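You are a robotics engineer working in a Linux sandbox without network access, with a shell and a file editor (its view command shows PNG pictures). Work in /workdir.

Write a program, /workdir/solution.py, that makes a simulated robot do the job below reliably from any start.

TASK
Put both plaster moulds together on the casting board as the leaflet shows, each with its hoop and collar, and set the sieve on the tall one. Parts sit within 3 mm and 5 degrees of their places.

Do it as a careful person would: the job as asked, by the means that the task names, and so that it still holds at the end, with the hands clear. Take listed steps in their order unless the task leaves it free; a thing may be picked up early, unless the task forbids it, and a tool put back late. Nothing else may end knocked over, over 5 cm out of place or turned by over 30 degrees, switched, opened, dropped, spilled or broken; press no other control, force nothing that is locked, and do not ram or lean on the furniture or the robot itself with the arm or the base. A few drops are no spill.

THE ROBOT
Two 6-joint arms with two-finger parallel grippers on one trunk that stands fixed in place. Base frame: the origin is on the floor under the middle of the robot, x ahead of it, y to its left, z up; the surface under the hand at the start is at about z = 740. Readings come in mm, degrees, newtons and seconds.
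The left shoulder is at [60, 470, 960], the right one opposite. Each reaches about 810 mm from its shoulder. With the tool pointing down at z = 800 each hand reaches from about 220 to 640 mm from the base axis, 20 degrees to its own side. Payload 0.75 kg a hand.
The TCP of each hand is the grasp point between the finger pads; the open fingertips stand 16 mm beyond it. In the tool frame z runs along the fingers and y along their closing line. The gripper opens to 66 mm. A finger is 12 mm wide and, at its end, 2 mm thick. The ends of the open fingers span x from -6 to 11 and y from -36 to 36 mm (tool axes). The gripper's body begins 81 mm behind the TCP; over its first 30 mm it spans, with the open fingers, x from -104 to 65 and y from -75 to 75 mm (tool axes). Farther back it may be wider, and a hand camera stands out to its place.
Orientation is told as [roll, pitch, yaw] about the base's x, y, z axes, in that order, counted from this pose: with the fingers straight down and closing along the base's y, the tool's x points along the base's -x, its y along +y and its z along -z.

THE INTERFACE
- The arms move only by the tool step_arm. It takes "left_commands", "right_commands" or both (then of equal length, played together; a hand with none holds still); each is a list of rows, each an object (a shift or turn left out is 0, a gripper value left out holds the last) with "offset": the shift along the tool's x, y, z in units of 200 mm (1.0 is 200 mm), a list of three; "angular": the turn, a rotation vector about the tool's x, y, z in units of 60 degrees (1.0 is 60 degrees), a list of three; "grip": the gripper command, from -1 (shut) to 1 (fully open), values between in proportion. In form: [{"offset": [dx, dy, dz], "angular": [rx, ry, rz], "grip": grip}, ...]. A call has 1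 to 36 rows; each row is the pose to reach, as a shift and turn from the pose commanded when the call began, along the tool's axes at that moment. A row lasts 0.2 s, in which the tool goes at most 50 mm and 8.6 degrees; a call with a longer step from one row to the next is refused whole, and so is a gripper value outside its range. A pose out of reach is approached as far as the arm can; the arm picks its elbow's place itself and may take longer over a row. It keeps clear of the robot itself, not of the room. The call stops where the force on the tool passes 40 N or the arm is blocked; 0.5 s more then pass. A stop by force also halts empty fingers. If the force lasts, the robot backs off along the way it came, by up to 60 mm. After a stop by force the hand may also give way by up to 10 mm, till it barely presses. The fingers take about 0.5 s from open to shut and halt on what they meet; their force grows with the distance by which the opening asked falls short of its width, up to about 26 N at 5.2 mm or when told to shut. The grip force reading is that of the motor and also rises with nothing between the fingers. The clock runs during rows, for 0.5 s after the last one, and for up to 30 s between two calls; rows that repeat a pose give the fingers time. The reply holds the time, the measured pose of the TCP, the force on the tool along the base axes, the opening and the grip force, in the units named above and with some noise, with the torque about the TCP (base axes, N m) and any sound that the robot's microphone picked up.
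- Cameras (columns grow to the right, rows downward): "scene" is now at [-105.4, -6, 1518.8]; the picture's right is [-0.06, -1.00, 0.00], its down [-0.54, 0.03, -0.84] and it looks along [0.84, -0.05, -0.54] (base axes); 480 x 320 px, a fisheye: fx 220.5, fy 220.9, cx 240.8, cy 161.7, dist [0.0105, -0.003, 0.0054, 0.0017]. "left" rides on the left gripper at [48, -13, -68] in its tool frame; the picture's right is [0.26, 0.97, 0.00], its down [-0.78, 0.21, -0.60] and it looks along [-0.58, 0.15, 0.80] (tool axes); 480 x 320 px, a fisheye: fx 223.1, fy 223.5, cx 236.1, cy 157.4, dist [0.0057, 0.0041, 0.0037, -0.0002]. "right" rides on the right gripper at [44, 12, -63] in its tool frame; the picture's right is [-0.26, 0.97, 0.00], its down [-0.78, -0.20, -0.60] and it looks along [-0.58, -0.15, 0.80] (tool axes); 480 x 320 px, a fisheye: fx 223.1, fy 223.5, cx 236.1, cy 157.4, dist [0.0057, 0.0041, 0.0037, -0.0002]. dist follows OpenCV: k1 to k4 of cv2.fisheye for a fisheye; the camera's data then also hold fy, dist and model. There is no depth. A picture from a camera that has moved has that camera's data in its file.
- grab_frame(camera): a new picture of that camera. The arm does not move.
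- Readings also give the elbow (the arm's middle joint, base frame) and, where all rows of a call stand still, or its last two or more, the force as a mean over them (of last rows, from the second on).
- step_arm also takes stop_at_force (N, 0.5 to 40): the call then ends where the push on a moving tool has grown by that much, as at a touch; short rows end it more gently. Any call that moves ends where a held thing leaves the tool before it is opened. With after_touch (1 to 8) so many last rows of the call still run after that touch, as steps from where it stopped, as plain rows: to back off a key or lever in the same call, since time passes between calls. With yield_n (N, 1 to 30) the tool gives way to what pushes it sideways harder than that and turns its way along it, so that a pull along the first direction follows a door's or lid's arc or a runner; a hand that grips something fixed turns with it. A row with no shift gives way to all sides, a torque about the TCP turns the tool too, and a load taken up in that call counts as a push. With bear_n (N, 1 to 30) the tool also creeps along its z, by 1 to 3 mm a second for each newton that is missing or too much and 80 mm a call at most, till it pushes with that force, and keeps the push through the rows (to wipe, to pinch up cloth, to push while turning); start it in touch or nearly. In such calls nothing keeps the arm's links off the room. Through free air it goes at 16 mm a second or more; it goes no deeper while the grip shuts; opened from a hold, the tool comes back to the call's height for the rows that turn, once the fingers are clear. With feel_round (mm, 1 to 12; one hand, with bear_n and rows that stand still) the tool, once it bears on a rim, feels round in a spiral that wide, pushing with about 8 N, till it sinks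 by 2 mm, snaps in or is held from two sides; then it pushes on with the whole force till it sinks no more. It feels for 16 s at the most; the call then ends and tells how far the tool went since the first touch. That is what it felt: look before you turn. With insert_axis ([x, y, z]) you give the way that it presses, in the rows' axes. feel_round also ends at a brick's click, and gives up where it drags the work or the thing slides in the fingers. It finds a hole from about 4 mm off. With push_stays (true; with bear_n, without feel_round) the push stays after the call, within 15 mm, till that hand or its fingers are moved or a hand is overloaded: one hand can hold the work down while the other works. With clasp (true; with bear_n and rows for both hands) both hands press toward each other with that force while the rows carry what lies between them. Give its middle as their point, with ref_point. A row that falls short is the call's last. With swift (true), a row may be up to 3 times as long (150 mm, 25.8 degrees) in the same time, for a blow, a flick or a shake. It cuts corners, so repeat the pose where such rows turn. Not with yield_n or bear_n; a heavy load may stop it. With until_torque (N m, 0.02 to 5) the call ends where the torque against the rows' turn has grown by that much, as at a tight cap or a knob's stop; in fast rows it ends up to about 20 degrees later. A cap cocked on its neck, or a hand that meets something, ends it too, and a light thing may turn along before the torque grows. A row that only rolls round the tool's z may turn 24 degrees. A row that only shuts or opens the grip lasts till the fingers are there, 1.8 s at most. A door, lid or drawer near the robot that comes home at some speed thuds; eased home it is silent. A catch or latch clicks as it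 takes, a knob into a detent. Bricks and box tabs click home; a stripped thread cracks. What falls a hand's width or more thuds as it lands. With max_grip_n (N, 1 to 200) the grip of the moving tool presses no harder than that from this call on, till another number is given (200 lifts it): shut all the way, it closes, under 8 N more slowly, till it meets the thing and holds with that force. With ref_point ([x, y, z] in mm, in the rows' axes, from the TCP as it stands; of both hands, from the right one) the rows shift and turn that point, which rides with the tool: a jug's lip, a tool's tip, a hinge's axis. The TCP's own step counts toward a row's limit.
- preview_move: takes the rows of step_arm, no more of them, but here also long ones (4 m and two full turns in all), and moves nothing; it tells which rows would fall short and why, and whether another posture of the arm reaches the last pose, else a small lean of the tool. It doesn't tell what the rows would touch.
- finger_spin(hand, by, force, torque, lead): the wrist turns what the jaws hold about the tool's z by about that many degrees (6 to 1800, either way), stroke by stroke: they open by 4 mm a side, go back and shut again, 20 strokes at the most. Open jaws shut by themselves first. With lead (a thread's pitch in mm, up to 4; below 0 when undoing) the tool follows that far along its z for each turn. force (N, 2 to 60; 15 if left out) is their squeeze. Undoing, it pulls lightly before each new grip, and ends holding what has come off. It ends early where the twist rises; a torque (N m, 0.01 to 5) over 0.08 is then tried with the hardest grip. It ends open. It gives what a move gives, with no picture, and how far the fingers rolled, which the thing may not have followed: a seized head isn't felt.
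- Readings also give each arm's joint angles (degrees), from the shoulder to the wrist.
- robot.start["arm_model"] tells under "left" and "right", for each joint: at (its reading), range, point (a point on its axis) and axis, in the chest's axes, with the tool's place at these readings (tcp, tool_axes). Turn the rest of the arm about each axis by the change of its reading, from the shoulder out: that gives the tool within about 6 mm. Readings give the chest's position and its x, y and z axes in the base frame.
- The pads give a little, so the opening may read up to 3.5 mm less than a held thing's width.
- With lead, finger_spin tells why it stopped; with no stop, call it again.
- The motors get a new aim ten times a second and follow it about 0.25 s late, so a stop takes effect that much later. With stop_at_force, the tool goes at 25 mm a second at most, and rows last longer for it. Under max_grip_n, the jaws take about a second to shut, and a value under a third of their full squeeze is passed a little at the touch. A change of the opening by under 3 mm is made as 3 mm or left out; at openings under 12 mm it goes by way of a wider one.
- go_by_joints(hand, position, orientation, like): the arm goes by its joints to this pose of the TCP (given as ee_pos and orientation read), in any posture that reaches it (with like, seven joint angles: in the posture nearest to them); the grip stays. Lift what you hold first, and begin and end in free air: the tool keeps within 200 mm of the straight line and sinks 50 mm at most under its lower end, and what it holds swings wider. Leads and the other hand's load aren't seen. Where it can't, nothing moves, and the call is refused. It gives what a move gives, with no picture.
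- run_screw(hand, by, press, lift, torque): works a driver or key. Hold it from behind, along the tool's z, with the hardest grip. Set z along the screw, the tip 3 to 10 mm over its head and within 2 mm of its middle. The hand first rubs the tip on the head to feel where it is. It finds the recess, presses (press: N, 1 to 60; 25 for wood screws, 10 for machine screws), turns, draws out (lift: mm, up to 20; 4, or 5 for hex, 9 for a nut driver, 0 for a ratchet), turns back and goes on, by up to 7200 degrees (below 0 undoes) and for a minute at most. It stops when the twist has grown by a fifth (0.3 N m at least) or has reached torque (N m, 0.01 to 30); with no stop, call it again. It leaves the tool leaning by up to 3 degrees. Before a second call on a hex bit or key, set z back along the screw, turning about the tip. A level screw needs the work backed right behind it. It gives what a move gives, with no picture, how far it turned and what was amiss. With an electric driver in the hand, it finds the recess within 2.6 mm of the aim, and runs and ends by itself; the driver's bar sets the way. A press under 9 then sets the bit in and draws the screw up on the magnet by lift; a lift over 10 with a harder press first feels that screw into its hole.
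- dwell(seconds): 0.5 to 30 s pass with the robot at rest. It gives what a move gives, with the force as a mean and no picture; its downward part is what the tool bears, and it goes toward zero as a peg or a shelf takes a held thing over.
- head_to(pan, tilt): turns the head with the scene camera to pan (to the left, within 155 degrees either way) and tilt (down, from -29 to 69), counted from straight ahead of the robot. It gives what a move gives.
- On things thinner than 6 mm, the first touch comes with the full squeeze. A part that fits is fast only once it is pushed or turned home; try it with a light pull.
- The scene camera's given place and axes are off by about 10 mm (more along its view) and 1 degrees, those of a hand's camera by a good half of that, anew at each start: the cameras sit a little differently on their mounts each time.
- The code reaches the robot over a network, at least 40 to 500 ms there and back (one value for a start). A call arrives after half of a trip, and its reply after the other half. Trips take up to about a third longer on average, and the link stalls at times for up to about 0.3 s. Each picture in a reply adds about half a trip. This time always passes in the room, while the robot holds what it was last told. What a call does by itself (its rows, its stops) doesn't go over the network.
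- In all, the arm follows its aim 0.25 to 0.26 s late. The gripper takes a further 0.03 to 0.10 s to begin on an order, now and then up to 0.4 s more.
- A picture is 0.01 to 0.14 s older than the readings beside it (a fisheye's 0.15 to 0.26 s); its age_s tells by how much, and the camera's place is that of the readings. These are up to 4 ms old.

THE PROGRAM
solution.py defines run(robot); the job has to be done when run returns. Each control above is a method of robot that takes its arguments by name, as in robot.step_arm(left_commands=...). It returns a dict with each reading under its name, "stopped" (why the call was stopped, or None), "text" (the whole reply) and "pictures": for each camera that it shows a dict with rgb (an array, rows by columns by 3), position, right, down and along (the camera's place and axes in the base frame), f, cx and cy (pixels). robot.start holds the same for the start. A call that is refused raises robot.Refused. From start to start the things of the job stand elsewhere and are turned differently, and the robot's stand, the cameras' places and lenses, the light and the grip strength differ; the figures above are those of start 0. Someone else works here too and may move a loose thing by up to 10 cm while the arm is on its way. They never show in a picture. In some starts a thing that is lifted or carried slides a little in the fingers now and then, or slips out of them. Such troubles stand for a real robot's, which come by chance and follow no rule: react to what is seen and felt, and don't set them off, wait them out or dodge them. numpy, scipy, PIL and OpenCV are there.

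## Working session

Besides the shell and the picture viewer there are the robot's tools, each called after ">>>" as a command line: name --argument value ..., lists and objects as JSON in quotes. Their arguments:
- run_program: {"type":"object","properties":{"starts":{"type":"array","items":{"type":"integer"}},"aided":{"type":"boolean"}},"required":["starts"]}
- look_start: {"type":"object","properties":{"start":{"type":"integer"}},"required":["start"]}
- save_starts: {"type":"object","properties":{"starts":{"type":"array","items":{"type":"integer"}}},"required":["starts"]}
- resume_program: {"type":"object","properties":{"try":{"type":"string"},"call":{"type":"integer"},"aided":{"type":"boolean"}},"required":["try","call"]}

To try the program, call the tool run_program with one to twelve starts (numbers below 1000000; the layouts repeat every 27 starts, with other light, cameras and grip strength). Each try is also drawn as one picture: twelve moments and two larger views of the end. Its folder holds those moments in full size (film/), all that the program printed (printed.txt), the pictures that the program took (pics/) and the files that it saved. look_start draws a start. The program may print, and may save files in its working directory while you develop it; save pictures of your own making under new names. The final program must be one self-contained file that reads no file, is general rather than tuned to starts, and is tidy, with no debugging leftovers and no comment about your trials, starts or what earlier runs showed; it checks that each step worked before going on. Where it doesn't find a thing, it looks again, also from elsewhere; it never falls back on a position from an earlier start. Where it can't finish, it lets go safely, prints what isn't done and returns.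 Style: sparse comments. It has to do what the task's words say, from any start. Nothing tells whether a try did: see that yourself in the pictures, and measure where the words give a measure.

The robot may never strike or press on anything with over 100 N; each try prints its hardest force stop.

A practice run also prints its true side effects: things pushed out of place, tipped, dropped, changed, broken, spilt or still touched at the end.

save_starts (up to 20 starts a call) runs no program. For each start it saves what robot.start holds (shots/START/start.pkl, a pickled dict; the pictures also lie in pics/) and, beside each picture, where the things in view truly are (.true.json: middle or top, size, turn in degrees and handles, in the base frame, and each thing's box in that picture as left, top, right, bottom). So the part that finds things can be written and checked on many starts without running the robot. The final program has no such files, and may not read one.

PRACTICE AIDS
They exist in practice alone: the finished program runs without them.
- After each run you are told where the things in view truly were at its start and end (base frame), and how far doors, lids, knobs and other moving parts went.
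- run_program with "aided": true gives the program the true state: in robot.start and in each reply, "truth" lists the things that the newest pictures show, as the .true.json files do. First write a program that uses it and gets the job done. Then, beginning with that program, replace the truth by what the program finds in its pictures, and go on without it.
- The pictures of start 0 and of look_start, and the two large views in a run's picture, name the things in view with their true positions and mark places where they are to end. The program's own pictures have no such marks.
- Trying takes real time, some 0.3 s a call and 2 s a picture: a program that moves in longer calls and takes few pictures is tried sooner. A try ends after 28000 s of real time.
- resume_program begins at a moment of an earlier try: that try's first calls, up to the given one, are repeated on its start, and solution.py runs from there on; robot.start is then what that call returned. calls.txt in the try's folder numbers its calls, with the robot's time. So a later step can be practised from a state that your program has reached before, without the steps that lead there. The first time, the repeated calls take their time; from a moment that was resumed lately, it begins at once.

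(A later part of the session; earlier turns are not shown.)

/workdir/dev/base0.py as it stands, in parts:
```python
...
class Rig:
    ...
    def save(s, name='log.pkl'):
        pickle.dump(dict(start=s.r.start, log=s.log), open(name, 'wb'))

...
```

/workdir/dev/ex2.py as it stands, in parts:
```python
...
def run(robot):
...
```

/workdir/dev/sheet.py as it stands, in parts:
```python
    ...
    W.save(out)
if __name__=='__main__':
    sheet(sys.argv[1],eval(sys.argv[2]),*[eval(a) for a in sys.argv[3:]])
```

View /workdir/tmp/b.png

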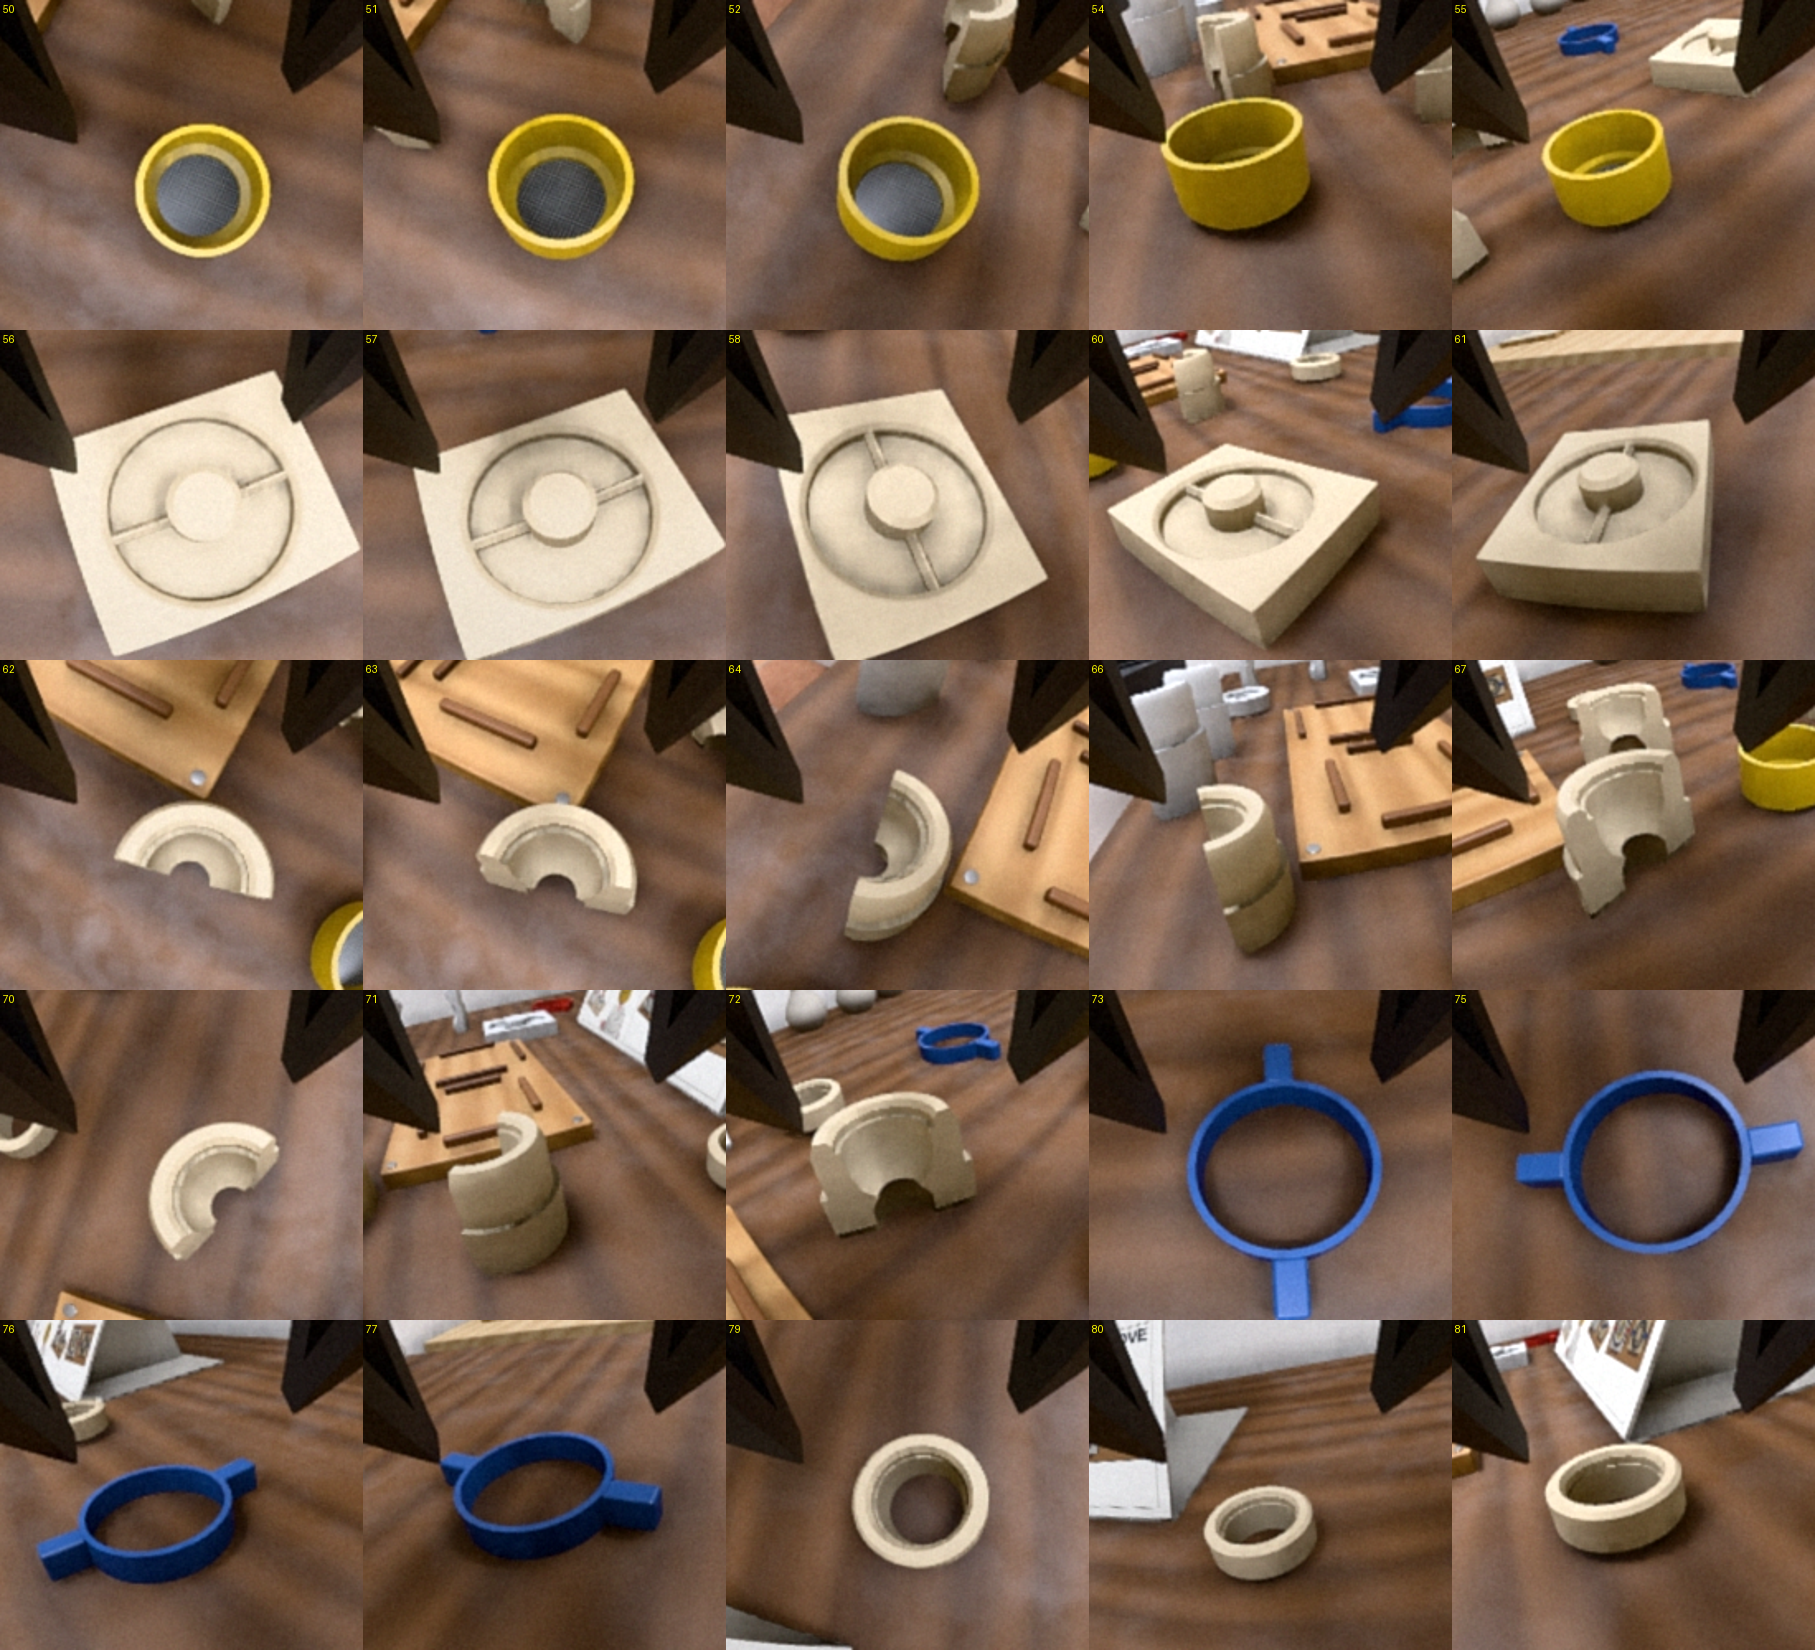

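```bash
cd /workdir/dev; cat > vis0.py <<'E'
import numpy as np, cv2
from scipy.spatial.transform import Rotation as Rot

def unit(v): return v / np.maximum(np.linalg.norm(v, axis=-1, keepdims=True), 1e-9)
def pose(R=np.eye(3), p=(0, 0, 0)):
    T = np.eye(4); T[:3, :3] = R; T[:3, 3] = p; return T
def inv(T): return pose(T[:3, :3].T, -T[:3, :3].T @ T[:3, 3])
def apply(T, P): return P @ T[:3, :3].T + T[:3, 3]
def twist(x): return pose(Rot.from_rotvec(x[3:6], degrees=True).as_matrix(), x[:3])
def untwist(T): return np.r_[T[:3, 3], Rot.from_matrix(T[:3, :3]).as_rotvec(degrees=True)]
def planar(x, y, z, yaw): return twist(np.array([x, y, z, 0, 0, yaw], float))

class View:
    def __init__(s, pic):
        s.rgb = pic['rgb']; s.img = s.rgb.astype(np.float32)
        s.T = pose(np.array([pic['right'], pic['down'], pic['along']]).T, pic['position'])
        s.T[:3, :3] = Rot.from_matrix(s.T[:3, :3]).as_matrix()
        s.f = np.array([pic['f'], pic['fy']]); s.c = np.array([pic['cx'], pic['cy']]); s.k = np.array(pic['dist'])
    def project(s, X):
        rho = np.maximum(np.hypot(X[..., 0], X[..., 1]), 1e-9)
        th = np.arctan2(rho, X[..., 2]); t2 = th*th
        td = th*(1 + t2*(s.k[0] + t2*(s.k[1] + t2*(s.k[2] + t2*s.k[3]))))
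        return X[..., :2]*(td/rho)[..., None]*s.f + s.c
    def rays(s, uv):
        m = (np.asarray(uv, float) - s.c)/s.f
        td = np.maximum(np.linalg.norm(m, axis=-1), 1e-9); th = td.copy()
        for _ in range(5):
            t2 = th*th; th = td/(1 + t2*(s.k[0] + t2*(s.k[1] + t2*(s.k[2] + t2*s.k[3]))))
        return np.concatenate([m*(np.sin(th)/td)[..., None], np.cos(th)[..., None]], -1)

class Shape:
    """profile: closed (r,z,flag) polygon; flag 0: no crease there"""
    def __init__(s, profile=None, span=180, gap=0, boxes=(), holes=None, lines=(), n=36, m=8):
        s.span, s.gap, s.boxes, s.m = span, gap, [np.array(b, float) for b in boxes], m
        s.prof = None if profile is None else np.array([(list(p)+[1])[:3] for p in profile], float)
        s.holes = holes
        P, T, I = [], [], []
        def line(a, b, k):
            t = (np.arange(k)+.5)[:, None]/k; a, b = np.array(a, float), np.array(b, float)
            P.append(a + t*(b-a)); T.append(np.tile(unit(b-a), (k, 1))); I.append(np.full(k, len(I)))
        if s.prof is not None:
            for r, z, f in s.prof:
                if f:
                    h = np.radians(span) - np.arcsin(gap/r)
                    a = h*((np.arange(n)+.5)*2/n - 1)
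                    P.append(np.c_[r*np.cos(a), r*np.sin(a), np.full(n, z)]); T.append(np.c_[-np.sin(a), np.cos(a), 0*a]); I.append(np.full(n, len(I)))
            if span < 180:
                for sg in (-1, 1):
                    a = sg*(np.radians(span) - np.arcsin(gap/s.prof[:, 0]))
                    Q = np.c_[s.prof[:, 0]*np.cos(a), s.prof[:, 0]*np.sin(a), s.prof[:, 1]]
                    for i in range(len(Q)): line(Q[i-1], Q[i], m)
        for b in s.boxes:
            lo, hi = b[:3], b[3:]
            for ax in range(3):
                for i in (0, 1):
                    for j in (0, 1):
                        a = lo.copy(); o = [k for k in range(3) if k != ax]
                        a[o[0]] = (lo, hi)[i][o[0]]; a[o[1]] = (lo, hi)[j][o[1]]
                        e = a.copy(); e[ax] = hi[ax]
                        line(a, e, 2*m if ax < 2 else m//2)
        for a, b in lines: line(a, b, m)
        s.P, s.T, s.I = np.vstack(P), np.vstack(T), np.concatenate(I)
        s.lut = None
    def edges(s, C):
        P, T, I = [s.P], [s.T], [s.I]; valid = [np.ones(len(s.P), bool)]
        if s.prof is not None:
            A, B = np.roll(s.prof[:, :2], 1, 0), s.prof[:, :2]
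            d = B - A; nr, nz = d[:, 1], -d[:, 0]
            rho, phi = np.hypot(C[0], C[1]), np.arctan2(C[1], C[0])
            c = (nr*A[:, 0] - nz*(C[2] - A[:, 1]))/(nr*rho + 1e-9)
            t = (np.arange(s.m)+.5)/s.m
            rz = A[:, None] + t[None, :, None]*d[:, None]
            for sg in (-1, 1):
                a = (phi + sg*np.arccos(np.clip(c, -1, 1)) + np.pi) % (2*np.pi) - np.pi
                ok = (abs(c) < 1) & (nr > 0) & (abs(a) <= np.radians(s.span))
                if s.holes is not None: ok &= A[:, 0] < s.holes[0]*.7
                ca, sa = np.cos(a)[:, None], np.sin(a)[:, None]
                P.append(np.stack([rz[..., 0]*ca, rz[..., 0]*sa, rz[..., 1]], -1).reshape(-1, 3))
                T.append(np.repeat(unit(np.c_[d[:, :1]*ca, d[:, :1]*sa, d[:, 1:]]), s.m, 0))
                valid.append(np.repeat(ok, s.m)); I.append(np.repeat(1000+np.arange(len(A)), s.m))
        return np.vstack(P), np.vstack(T), np.concatenate(valid), np.concatenate(I)
    def inside(s, X, e=0.35):
        out = np.zeros(X.shape[:-1], bool)
        r = np.hypot(X[..., 0], X[..., 1])
        for b in s.boxes:
            out |= ((X > b[:3]+e) & (X < b[3:]-e)).all(-1)
        if s.holes is not None: out &= r > s.holes[0]
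        if s.prof is not None:
            if s.lut is None:
                L = np.zeros((480, 400), np.uint8)
                pr = s.prof[:, :2].copy(); pr[pr[:, 0] < .01, 0] = -2
                cv2.fillPoly(L, [np.round((pr+[0, 2])*4*16).astype(np.int32)], 1, shift=4)
                s.lut = cv2.erode(L, np.ones((5, 5), np.uint8)) > 0
            i = np.clip(np.round((X[..., 2]+2)*4), 0, 479).astype(int); j = np.clip(np.round(r*4), 0, 399).astype(int)
            m = s.lut[i, j]
            if s.span < 180:
                a = np.radians(s.span)
                m &= X[..., 0]*np.sin(a) - abs(X[..., 1])*np.cos(a) > s.gap + e
            out |= m
        return out

STEPS = np.r_[np.arange(1, 12, 1.), np.arange(12, 130, 2.)]
def visible(shape, P, C):
    X = P[:, None] + unit(C - P)[:, None]*STEPS[None, :, None]
    return ~(shape.inside(X) & (STEPS[None] < np.linalg.norm(C-P, axis=1)[:, None])).any(1)

def find_edges(view, uv, n, reach):
    s = np.arange(-reach-1, reach+1.01, .5)
    t = np.c_[-n[:, 1], n[:, 0]]
    prof = 0
    for k in (-1, 0, 1):
        q = (uv[:, None] + s[None, :, None]*n[:, None] + k*t[:, None]).astype(np.float32)
        prof = prof + cv2.remap(view.img, q[..., 0], q[..., 1], cv2.INTER_CUBIC, borderMode=cv2.BORDER_REPLICATE)/3
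    g = np.linalg.norm(prof[:, 2:] - prof[:, :-2], axis=-1); s = s[1:-1]
    peak = (g[:, 1:-1] >= g[:, :-2]) & (g[:, 1:-1] > g[:, 2:])
    score = np.sqrt(g[:, 1:-1])*peak*np.exp(-.5*(s[1:-1]/(.6*reach))**2)
    i = score.argmax(1)+1; r = np.arange(len(uv))
    a, b, c = g[r, i-1], g[r, i], g[r, i+1]
    off = s[i] + .5*np.clip(.5*(a-c)/np.minimum(a-2*b+c, -1e-6), -1, 1)
    return off, b*(score.max(1) > 0)

def finger_mask(view):
    v = cv2.GaussianBlur(view.img.max(2), (0, 0), 1)
    m = (v < 42).astype(np.uint8)
    m = cv2.morphologyEx(m, cv2.MORPH_OPEN, np.ones((7, 7), np.uint8))
    return cv2.dilate(m, np.ones((7, 7), np.uint8)) > 0

def match(view, shape, T, reach, mask=None):
    C = inv(T)[:3, 3]
    P, D, ok, I = shape.edges(C)
    idx = np.flatnonzero(ok)
    idx = idx[visible(shape, P[idx], C)]
    X = apply(T, P[idx]); uv = view.project(X)
    t = view.project(X + .2*D[idx] @ T[:3, :3].T) - uv
    n = unit(np.c_[t[:, 1], -t[:, 0]])
    k = (uv > 4).all(1) & (uv < [475, 315]).all(1) & (np.linalg.norm(uv-view.c, axis=1) < 236)
    if mask is not None:
        q = np.clip(np.round(uv).astype(int), 0, [479, 319]); k &= ~mask[q[:, 1], q[:, 0]]
    idx, uv, n = idx[k], uv[k], n[k]
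    if len(idx) == 0: return idx, uv, n, np.zeros(0), np.zeros(0), I[idx]
    off, g = find_edges(view, uv, n, reach)
    return idx, uv + off[:, None]*n, n, off, g, I[idx]

def fit(view, shape, T, reaches=(12, 8, 6, 4, 3, 2, 2), mask=None, prior=(30, 30, 30, 6, 6, 6), gmin=12, centre=None):
    T0 = T.copy()
    for reach in reaches:
        idx, q, n, off, g, I = match(view, shape, T, reach, mask)
        if len(idx) < 10: break
        P = shape.edges(inv(T)[:3, 3])[0][idx]
        w0 = np.clip((g-gmin)/50, 0, 1)
        for it in range(3):
            res = lambda M: ((view.project(apply(M, P)) - q)*n).sum(1)
            r = res(T)
            J = np.stack([(res(T @ twist(.01*e)) - r)/.01 for e in np.eye(6)], 1)
            w = w0/(1 + (r/(reach*.3))**2)
            W = np.diag(1/np.array(prior, float)**2)
            x = -np.linalg.solve(J.T @ (J*w[:, None]) + W, J.T @ (w*r) + W @ untwist(inv(T0) @ T))
            T = T @ twist(x)
    return T

def draw(view, items, crop=None, sc=3, dots=True):
    im = cv2.resize(view.rgb, None, fx=sc, fy=sc, interpolation=cv2.INTER_CUBIC)
    for shape, T in items:
        C = inv(T)[:3, 3]; P, D, ok, I = shape.edges(C); P = P[ok]; P = P[visible(shape, P, C)]
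        for u in (view.project(apply(T, P))+.5)*sc-.5:
            cv2.circle(im, (int(round(u[0]*8)), int(round(u[1]*8))), 8, (255, 0, 0), -1, cv2.LINE_AA, 3)
    if crop: im = im[crop[1]*sc:crop[3]*sc, crop[0]*sc:crop[2]*sc]
    return np.ascontiguousarray(im[::-1, ::-1])
def tile(ims, cols, out):
    h = max(i.shape[0] for i in ims); w = max(i.shape[1] for i in ims)
    W = np.zeros((h*((len(ims)+cols-1)//cols), w*cols, 3), np.uint8)
    for k, i in enumerate(ims): W[h*(k//cols):h*(k//cols)+i.shape[0], w*(k % cols):w*(k % cols)+i.shape[1]] = i
    cv2.imwrite(out, W[..., ::-1])
E
cat > shapes0.py <<'E'
from vis0 import *
def foot(p, ribs):
    a, b, H, zs, zf, rb, cb, hb, rr, cr, hr = [p[k] for k in 'a b H zs zf rb cb hb rr cr hr'.split()]
    prof = [(0.001, 0, 0), (rr+cr+.6, 0, 0), (rr+cr+.6, zs, 0), (rr+cr, zs), (rr, zs-hr), (rr, zf), (rb, zf), (rb, H-hb), (rb-cb, H), (0.001, H, 0)]
    L = []
    for an in ribs:
        R = planar(0, 0, 0, an)
        for y, z in ((-p['rw'], zf), (p['rw'], zf), (-p['rt'], zf+p['rh']), (p['rt'], zf+p['rh'])):
            L.append((apply(R, np.array([rb+1, y, z])), apply(R, np.array([rr-1, y, z]))))
    return Shape(prof, boxes=[(-a, -b, 0, a, b, zs)], holes=(rr+cr,), lines=L, n=48, m=10)
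def quarter(p):
    prof = [(p['rb'], 0), (p['R']-p['cR'], 0), (p['R'], p['cR']), (p['R'], p['zs']), (p['r'], p['zs']), (p['r'], p['zc'], 0), (p['rt'], p['H']), (p['rc']+p['cc'], p['H']), (p['rc'], p['H']-p['hc']), (p['rc'], p['zb']), (p['rn'], p['zb']), (p['rn'], p['zn'])]
    prof += [(p['r%d' % i], z, 0) for i, z in enumerate((70, 60, 50, 40, 30, 22))] + [(p['rb'], p['zk'])]
    return Shape(prof, span=45, gap=p['gap'], n=20, m=6)
def half(p):
    prof = [(p['rb'], 0), (p['R']-p['cR'], 0), (p['R'], p['cR']), (p['R'], p['zs']), (p['r'], p['zs']), (p['r'], p['zc'], 0), (p['rt'], p['H']), (p['rc']+p['cc'], p['H']), (p['rc'], p['H']-p['hc']), (p['rc'], p['zb']), (p['rn'], p['zb'])]
    prof += [(p['r%d' % i], z, 0) for i, z in enumerate((45, 36, 28, 21))] + [(p['rb'], p['zk'])]
    return Shape(prof, span=90, gap=p['gap'], n=24, m=5)
def hoop(p):
    prof = [(p['ri'], 0), (p['ro'], 0), (p['ro'], p['H']), (p['ri'], p['H'])]
    return Shape(prof, boxes=[(p['ro']-1, -p['w'], p['z0'], p['L'], p['w'], p['z1']), (-p['L'], -p['w'], p['z0'], 1-p['ro'], p['w'], p['z1'])], n=48, m=4)
def collar(p):
    prof = [(p['ri'], 0), (p['rs']-p['cs'], 0), (p['rs'], p['cs']), (p['rs'], p['zs'], 0), (p['R'], p['zs']), (p['R'], p['H']-p['hR']), (p['R']-p['cR'], p['H']), (p['rc']+p['cc'], p['H']), (p['rc'], p['H']-p['hc']), (p['rc'], p['zb']), (p['rj'], p['zb'])]
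    return Shape(prof, n=48, m=6)
def sieve(p):
    prof = [(0.001, 0, 0), (p['rs'], 0), (p['rs'], p['zs'], 0), (p['R'], p['zs']), (p['R'], p['H']), (p['ri'], p['H']), (p['ri'], p['zb']), (p['rm'], p['zb']), (p['rm'], p['zm']), (0.001, p['zm'], 0)]
    return Shape(prof, n=48, m=8)
PAR = dict(
 vfoot=dict(a=59, b=59, H=32, zs=24, zf=17, rb=21, cb=2, hb=2, rr=50, cr=2.5, hr=2.5, rw=2, rt=1, rh=3),
 efoot=dict(a=52, b=43, H=32, zs=24, zf=17, rb=14, cb=1.5, hb=2, rr=37, cr=2.5, hr=2.5, rw=2, rt=1, rh=3),
 quarter=dict(rb=22, R=49, cR=.5, zs=50, r=44.5, zc=92, rt=42, H=100, rc=28, cc=2, hc=2, zb=94, rn=20, zn=82, r0=24, r1=30, r2=34, r3=35, r4=33, r5=28, zk=14, gap=.3),
 half=dict(rb=14.5, R=36, cR=.5, zs=28, r=32, zc=53, rt=30, H=60, rc=23, cc=1.5, hc=2, zb=54, rn=21, r0=21, r1=21, r2=19, r3=17, zk=14, gap=.3),
 rhoop=dict(ri=45, ro=49, H=16, w=6, L=69, z0=2, z1=16),
 bhoop=dict(ri=33, ro=37, H=16, w=6, L=57, z0=2, z1=16),
 vcollar=dict(ri=18, rs=27, cs=1, zs=6, R=40.5, H=30, hR=1.5, cR=1.5, rc=24, cc=2, hc=2, zb=24, rj=18),
 ecollar=dict(ri=18, rs=22, cs=1, zs=6, R=28.5, H=24, hR=1.5, cR=1.5, rc=21, cc=1.5, hc=2, zb=18, rj=18),
 sieve=dict(rs=23, zs=6, R=29, H=34, ri=26, zb=9, rm=20, zm=7))
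BUILD = dict(vfoot=lambda p: foot(p, (45, 135, 225, 315)), efoot=lambda p: foot(p, (0, 180)), quarter=quarter, half=half, rhoop=hoop, bhoop=hoop, vcollar=collar, ecollar=collar, sieve=sieve)
KIND = {'vase mould foot': 'vfoot', 'vase mould quarter': 'quarter', 'red hoop': 'rhoop', 'vase mould collar': 'vcollar', 'yellow slip sieve': 'sieve', 'egg cup mould foot': 'efoot', 'egg cup mould half': 'half', 'blue hoop': 'bhoop', 'egg cup mould collar': 'ecollar'}
def true_pose(t):
    k = KIND[t['name']]; c = t['centre']; z = t['foot_top_z'][0]
    if k == 'quarter': return planar(c[0], c[1], z, t['yaw']-90) @ planar(-32, 0, 0, 0)
    if k == 'half': return planar(c[0], c[1], z, t['yaw']-90) @ planar(-18, 0, 0, 0)
    return planar(c[0], c[1], z, t['yaw'])
E
cat > t1.py <<'E'
from shapes0 import *
import pickle,sys
D=pickle.load(open('../runs/005_start0/log.pkl','rb')); L=D['log']
TT={}
for t in D['start']['truth']:
    if t['name'] in KIND: TT.setdefault(tuple(t['centre']),t)
TT=list(TT.values())
ims=[]
for i in (0,1,3,5,9,21,51,57,63,72,75,79):
    l=L[i]; v=View(l['reply']['pictures'][l['cam']]); t=TT[int(l['tag'].split()[-1])]; k=KIND[t['name']]
    S=BUILD[k](PAR[k]); T=inv(v.T)@true_pose(t)
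    ims.append(draw(v,[(S,T)],(130,0,350,200),2))
tile(ims,4,'../tmp/a.png')
E
python3 t1.py
```

```text
(no output)
```

View /workdir/tmp/a.png

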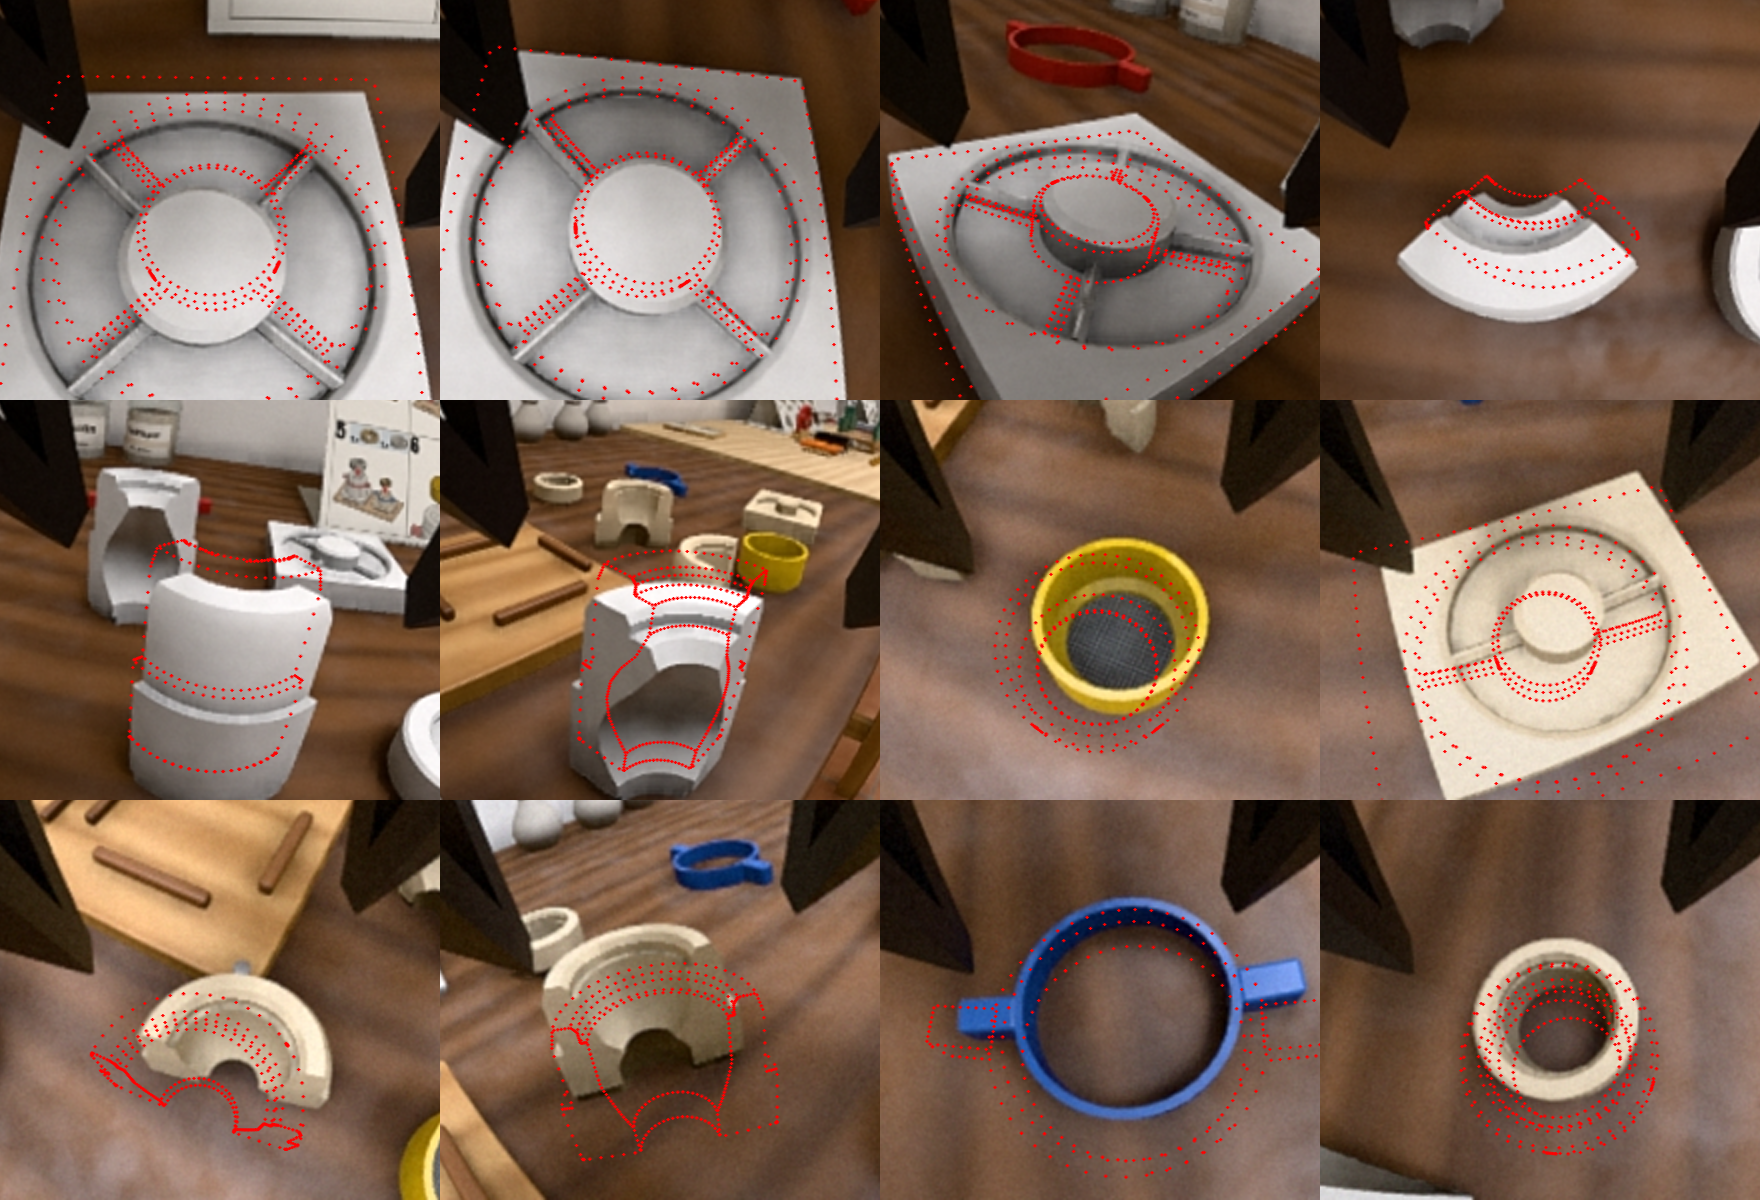

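```bash
cd /workdir/dev; cat >> vis0.py <<'E'

def edge_maps(view, mask=None, sig=1.0):
    key = '_maps%g' % sig
    if not hasattr(view, key):
        im = cv2.GaussianBlur(view.img, (0, 0), sig)
        gx, gy = cv2.Sobel(im, -1, 1, 0)/8, cv2.Sobel(im, -1, 0, 1)/8
        a, b, c = (gx*gx).sum(2), (gx*gy).sum(2), (gy*gy).sum(2)
        ang = .5*np.arctan2(2*b, a-c); mag = np.sqrt(a+c); mag = mag/(mag+25/sig)
        if mask is not None: mag[mask] = .1
        M = np.stack([mag*np.cos(ang-k*np.pi/12)**8 for k in range(12)]).astype(np.float32)
        setattr(view, key, np.pad(M, ((0, 0), (80, 80), (80, 80)), constant_values=.03))
    return getattr(view, key)

def coarse(view, shape, T, radius=30, mask=None, scales=(.93, 1, 1.07), rolls=(-5, 0, 5), sig=1.3):
    M = edge_maps(view, mask, sig); C = inv(T)[:3, 3]
    P, D, ok, I = shape.edges(C); P, D = P[ok], D[ok]; k = visible(shape, P, C); P, D = P[k], D[k]
    P, D = P[::1+len(P)//200], D[::1+len(P)//200]
    mid = apply(T, P).mean(0); best = (-1, T)
    for sc in scales:
        for ro in rolls:
            A = pose(p=mid*sc) @ twist(np.r_[0, 0, 0, unit(mid)*ro]) @ pose(p=-mid) @ T
            X = apply(A, P); uv = view.project(X); t = view.project(X + .2*D @ A[:3, :3].T) - uv
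            b = np.round(np.arctan2(-t[:, 0], t[:, 1])*12/np.pi).astype(int) % 12
            q = np.clip(np.round(uv).astype(int), radius-80, [559-radius, 399-radius]) + 80
            S = np.zeros((2*radius+1,)*2, np.float32)
            for (x, y), o in zip(q, b): S += M[o, y-radius:y+radius+1, x-radius:x+radius+1]
            j, i = np.unravel_index(S.argmax(), S.shape); val = S.max()/len(P)
            if val > best[0]:
                u0 = view.project(mid); a, e = unit(mid), view.rays(u0 + [i-radius, j-radius])
                best = (val, pose(Rot.from_rotvec(np.cross(a, e)).as_matrix()) @ A)
    return best[1], best[0]
E
cat > fitshape.py <<'E'
from shapes0 import *
import pickle,sys,os,json
from scipy.optimize import least_squares
if os.path.exists('par.json'):
    for k,v in json.load(open('par.json')).items():
        if k in PAR: PAR[k].update({a:b for a,b in v.items() if a in PAR[k]})
def load(run):
    D=pickle.load(open(f'../runs/{run}/log.pkl','rb')); L=D['log']
    TT={}
    for t in D['start']['truth']:
        if t['name'] in KIND: TT.setdefault(tuple(t['centre']),t)
    TT=list(TT.values()); out=[]
    for i,l in enumerate(L):
        if run.startswith('005') and 30<=i<50: continue
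        if l['tag'].split()[0] in('board','leaf'): continue
        v=View(l['reply']['pictures'][l['cam']]); t=TT[int(l['tag'].split()[-1])]
        out.append(dict(i=i,v=v,k=KIND[t['name']],W=true_pose(t),l=l,mask=finger_mask(v)))
    return out
def joint(obs,k,fixed,reaches=(4,3,2,2,1.5,1.5),sp=1.5,**over):
    p=dict(PAR[k]); p.update(over); names=[n for n in p if n not in fixed]; p0=dict(p)
    for reach in reaches:
        S=BUILD[k](p); Sd=[BUILD[k]({**p,n:p[n]+.02}) for n in names]
        N=len(names); H=np.zeros((N+6*len(obs),)*2); g=np.zeros(len(H)); tot=[]
        for j,o in enumerate(obs):
            v,T=o['v'],o['T']; idx,q,n,off,gr,I=match(v,S,T,reach,o['mask']); C=inv(T)[:3,3]
            res=lambda M,Z:((v.project(apply(M,Z))-q)*n).sum(1)
            P=S.edges(C)[0][idx]; r=res(T,P)
            J=np.stack([(res(T,s.edges(C)[0][idx])-r)/.02 for s in Sd]+[(res(T@twist(.01*e),P)-r)/.01 for e in np.eye(6)],1)
            w=np.clip((gr-8)/50,0,1)/(1+(r/(reach*.3))**2)*4
            ix=np.r_[:N,N+6*j:N+6*j+6]; H[np.ix_(ix,ix)]+=J.T@(J*w[:,None]); g[ix]+=J.T@(w*r); tot.append(np.median(abs(r[gr>30])))
        H[range(N),range(N)]+=1/sp**2; g[:N]+=np.array([p[n]-p0[n] for n in names])/sp**2
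        H+=np.eye(len(H))*.01
        x=-np.linalg.solve(H,g); sd=np.sqrt(np.diag(np.linalg.inv(H)))
        for n,d in zip(names,x): p[n]+=float(d)
        for j,o in enumerate(obs): o['T']=o['T']@twist(x[N+6*j:N+6*j+6])
    print(k,' '.join(f'{n}={p[n]:.2f}({s:.2f})' for n,s in zip(names,sd)),'res',np.round(tot,2))
    PAR[k]=p; return p
FIX=dict(vfoot='a b H',efoot='a b H',quarter='H',half='H R',rhoop='L H',bhoop='L H',vcollar='R H',ecollar='R H',sieve='R H')
if __name__=='__main__':
    O=load('005_start0')
    for k in sys.argv[1:]:
        obs=[o for o in O if o['k']==k]; S=BUILD[k](PAR[k])
        for o in obs:
            T,sc=coarse(o['v'],S,inv(o['v'].T)@o['W'],35,o['mask']); o['T']=fit(o['v'],S,T,(6,4,3),o['mask'])
        joint(obs,k,FIX[k].split(),reaches=(6,5,4,4,3,3,2,2,1.5,1.5),sp=3)
        S=BUILD[k](PAR[k])
        tile([draw(o['v'],[(S,o['T'])],(130,0,350,190),3) for o in obs[:6]] if k!='quarter' else [draw(o['v'],[(S,o['T'])],(170,0,310,170),3) for o in [obs[j] for j in (1,4,5,11,12,16,17,24)]],3 if k!='quarter' else 4,f'../tmp/f_{k}.png')
    json.dump(PAR,open('par.json','w'))
E
time python3 fitshape.py vfoot efoot quarter half bhoop ecollar sieve
```

```text
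vfoot zs=23.53(0.09) zf=15.45(0.09) rb=21.97(0.03) cb=2.99(0.04) hb=3.03(0.10) rr=50.02(0.04) cr=2.45(0.06) hr=3.09(0.09) rw=1.82(0.03) rt=0.60(0.02) rh=6.35(0.08) res [0.11 0.16 0.15 0.16 0.17]
efoot zs=25.97(0.10) zf=18.14(0.11) rb=13.87(0.02) cb=-0.08(0.01) hb=0.84(0.12) rr=37.10(0.04) cr=2.34(0.06) hr=3.29(0.09) rw=0.20(0.05) rt=1.09(0.05) rh=1.27(0.16) res [0.58 0.28 0.25 0.2  0.22 0.21]
quarter rb=23.66(0.07) R=52.20(0.05) cR=-0.10(0.08) zs=55.03(0.10) r=47.36(0.04) zc=93.35(0.18) rt=44.41(0.03) rc=28.14(0.04) cc=1.40(0.03) hc=3.94(0.06) zb=92.48(0.05) rn=18.79(0.05) zn=81.34(0.10) r0=22.83(0.13) r1=29.98(0.14) r2=34.70(0.13) r3=37.18(0.13) r4=35.60(0.15) r5=32.43(0.18) zk=10.69(0.18) gap=-0.03(0.06) res [0.55 0.13 0.2  0.12 0.11 0.2  0.13 0.44 0.17 0.34 0.44 0.16 0.27 0.13
 0.23 0.37 0.17 0.21 0.21 0.4  0.35 0.21 0.15 0.16 0.2 ]
half rb=12.54(0.09) cR=-0.20(0.14) zs=29.20(0.17) r=32.57(0.06) zc=52.75(0.37) rt=29.80(0.05) rc=21.93(0.05) cc=1.53(0.07) hc=1.15(0.10) zb=56.06(0.10) rn=20.67(0.06) r0=20.29(0.27) r1=18.33(0.24) r2=15.87(0.27) r3=11.60(0.23) zk=14.65(0.25) gap=0.08(0.06) res [0.2  0.39 0.22 0.63 0.27 0.43 0.58 0.23 0.55 0.24 0.58]
bhoop ri=33.27(0.08) ro=36.37(0.09) w=5.27(0.07) z0=0.59(0.25) z1=15.15(0.10) res [0.46 0.32 0.39 0.3  0.26]
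ecollar ri=20.00(0.12) rs=27.81(0.21) cs=5.88(0.26) zs=6.74(0.16) hR=2.21(0.13) cR=0.36(0.03) rc=21.58(0.05) cc=0.47(0.06) hc=2.79(0.11) zb=21.13(0.09) rj=20.02(0.06) res [0.75 0.47 0.25 0.58 0.28]
sieve rs=22.97(0.09) zs=6.30(0.16) ri=25.77(0.04) zb=7.22(0.16) rm=20.70(0.04) zm=6.72(0.20) res [0.24 0.26 0.3  0.33 0.26 0.33]
real	0m15.948s
user	0m15.603s
sys	0m1.437s
```

View /workdir/tmp/f_quarter.png

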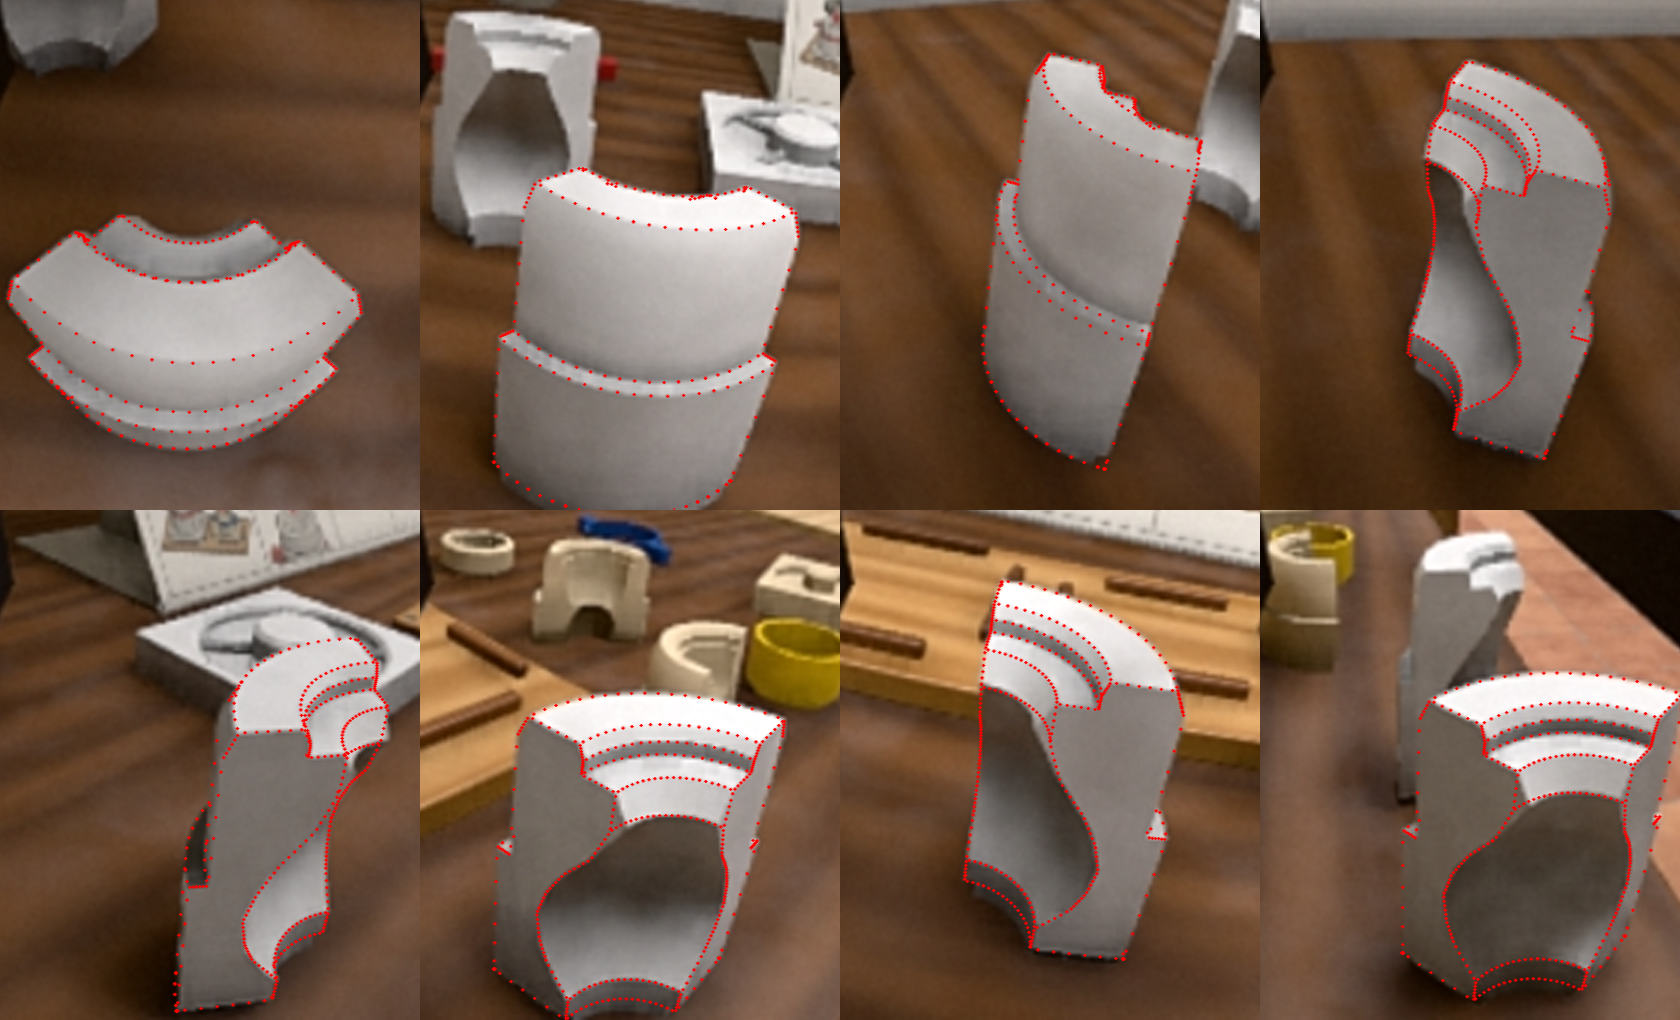

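```bash
cd /workdir/tmp; python3 -c "
from PIL import Image
W=Image.new('RGB',(1980,1710))
for i,k in enumerate(['efoot','half','ecollar']):
    im=Image.open(f'f_{k}.png')
    W.paste(im.crop((0,0,660,570)),(0,570*i)); W.paste(im.crop((660,570,1320,1140)),(660,570*i)); W.paste(im.crop((1320,570,1980,1140)) if k!='ecollar' else im.crop((660,0,1320,570)),(1320,570*i))
W.save('a.png')"
```

```text
(no output)
```

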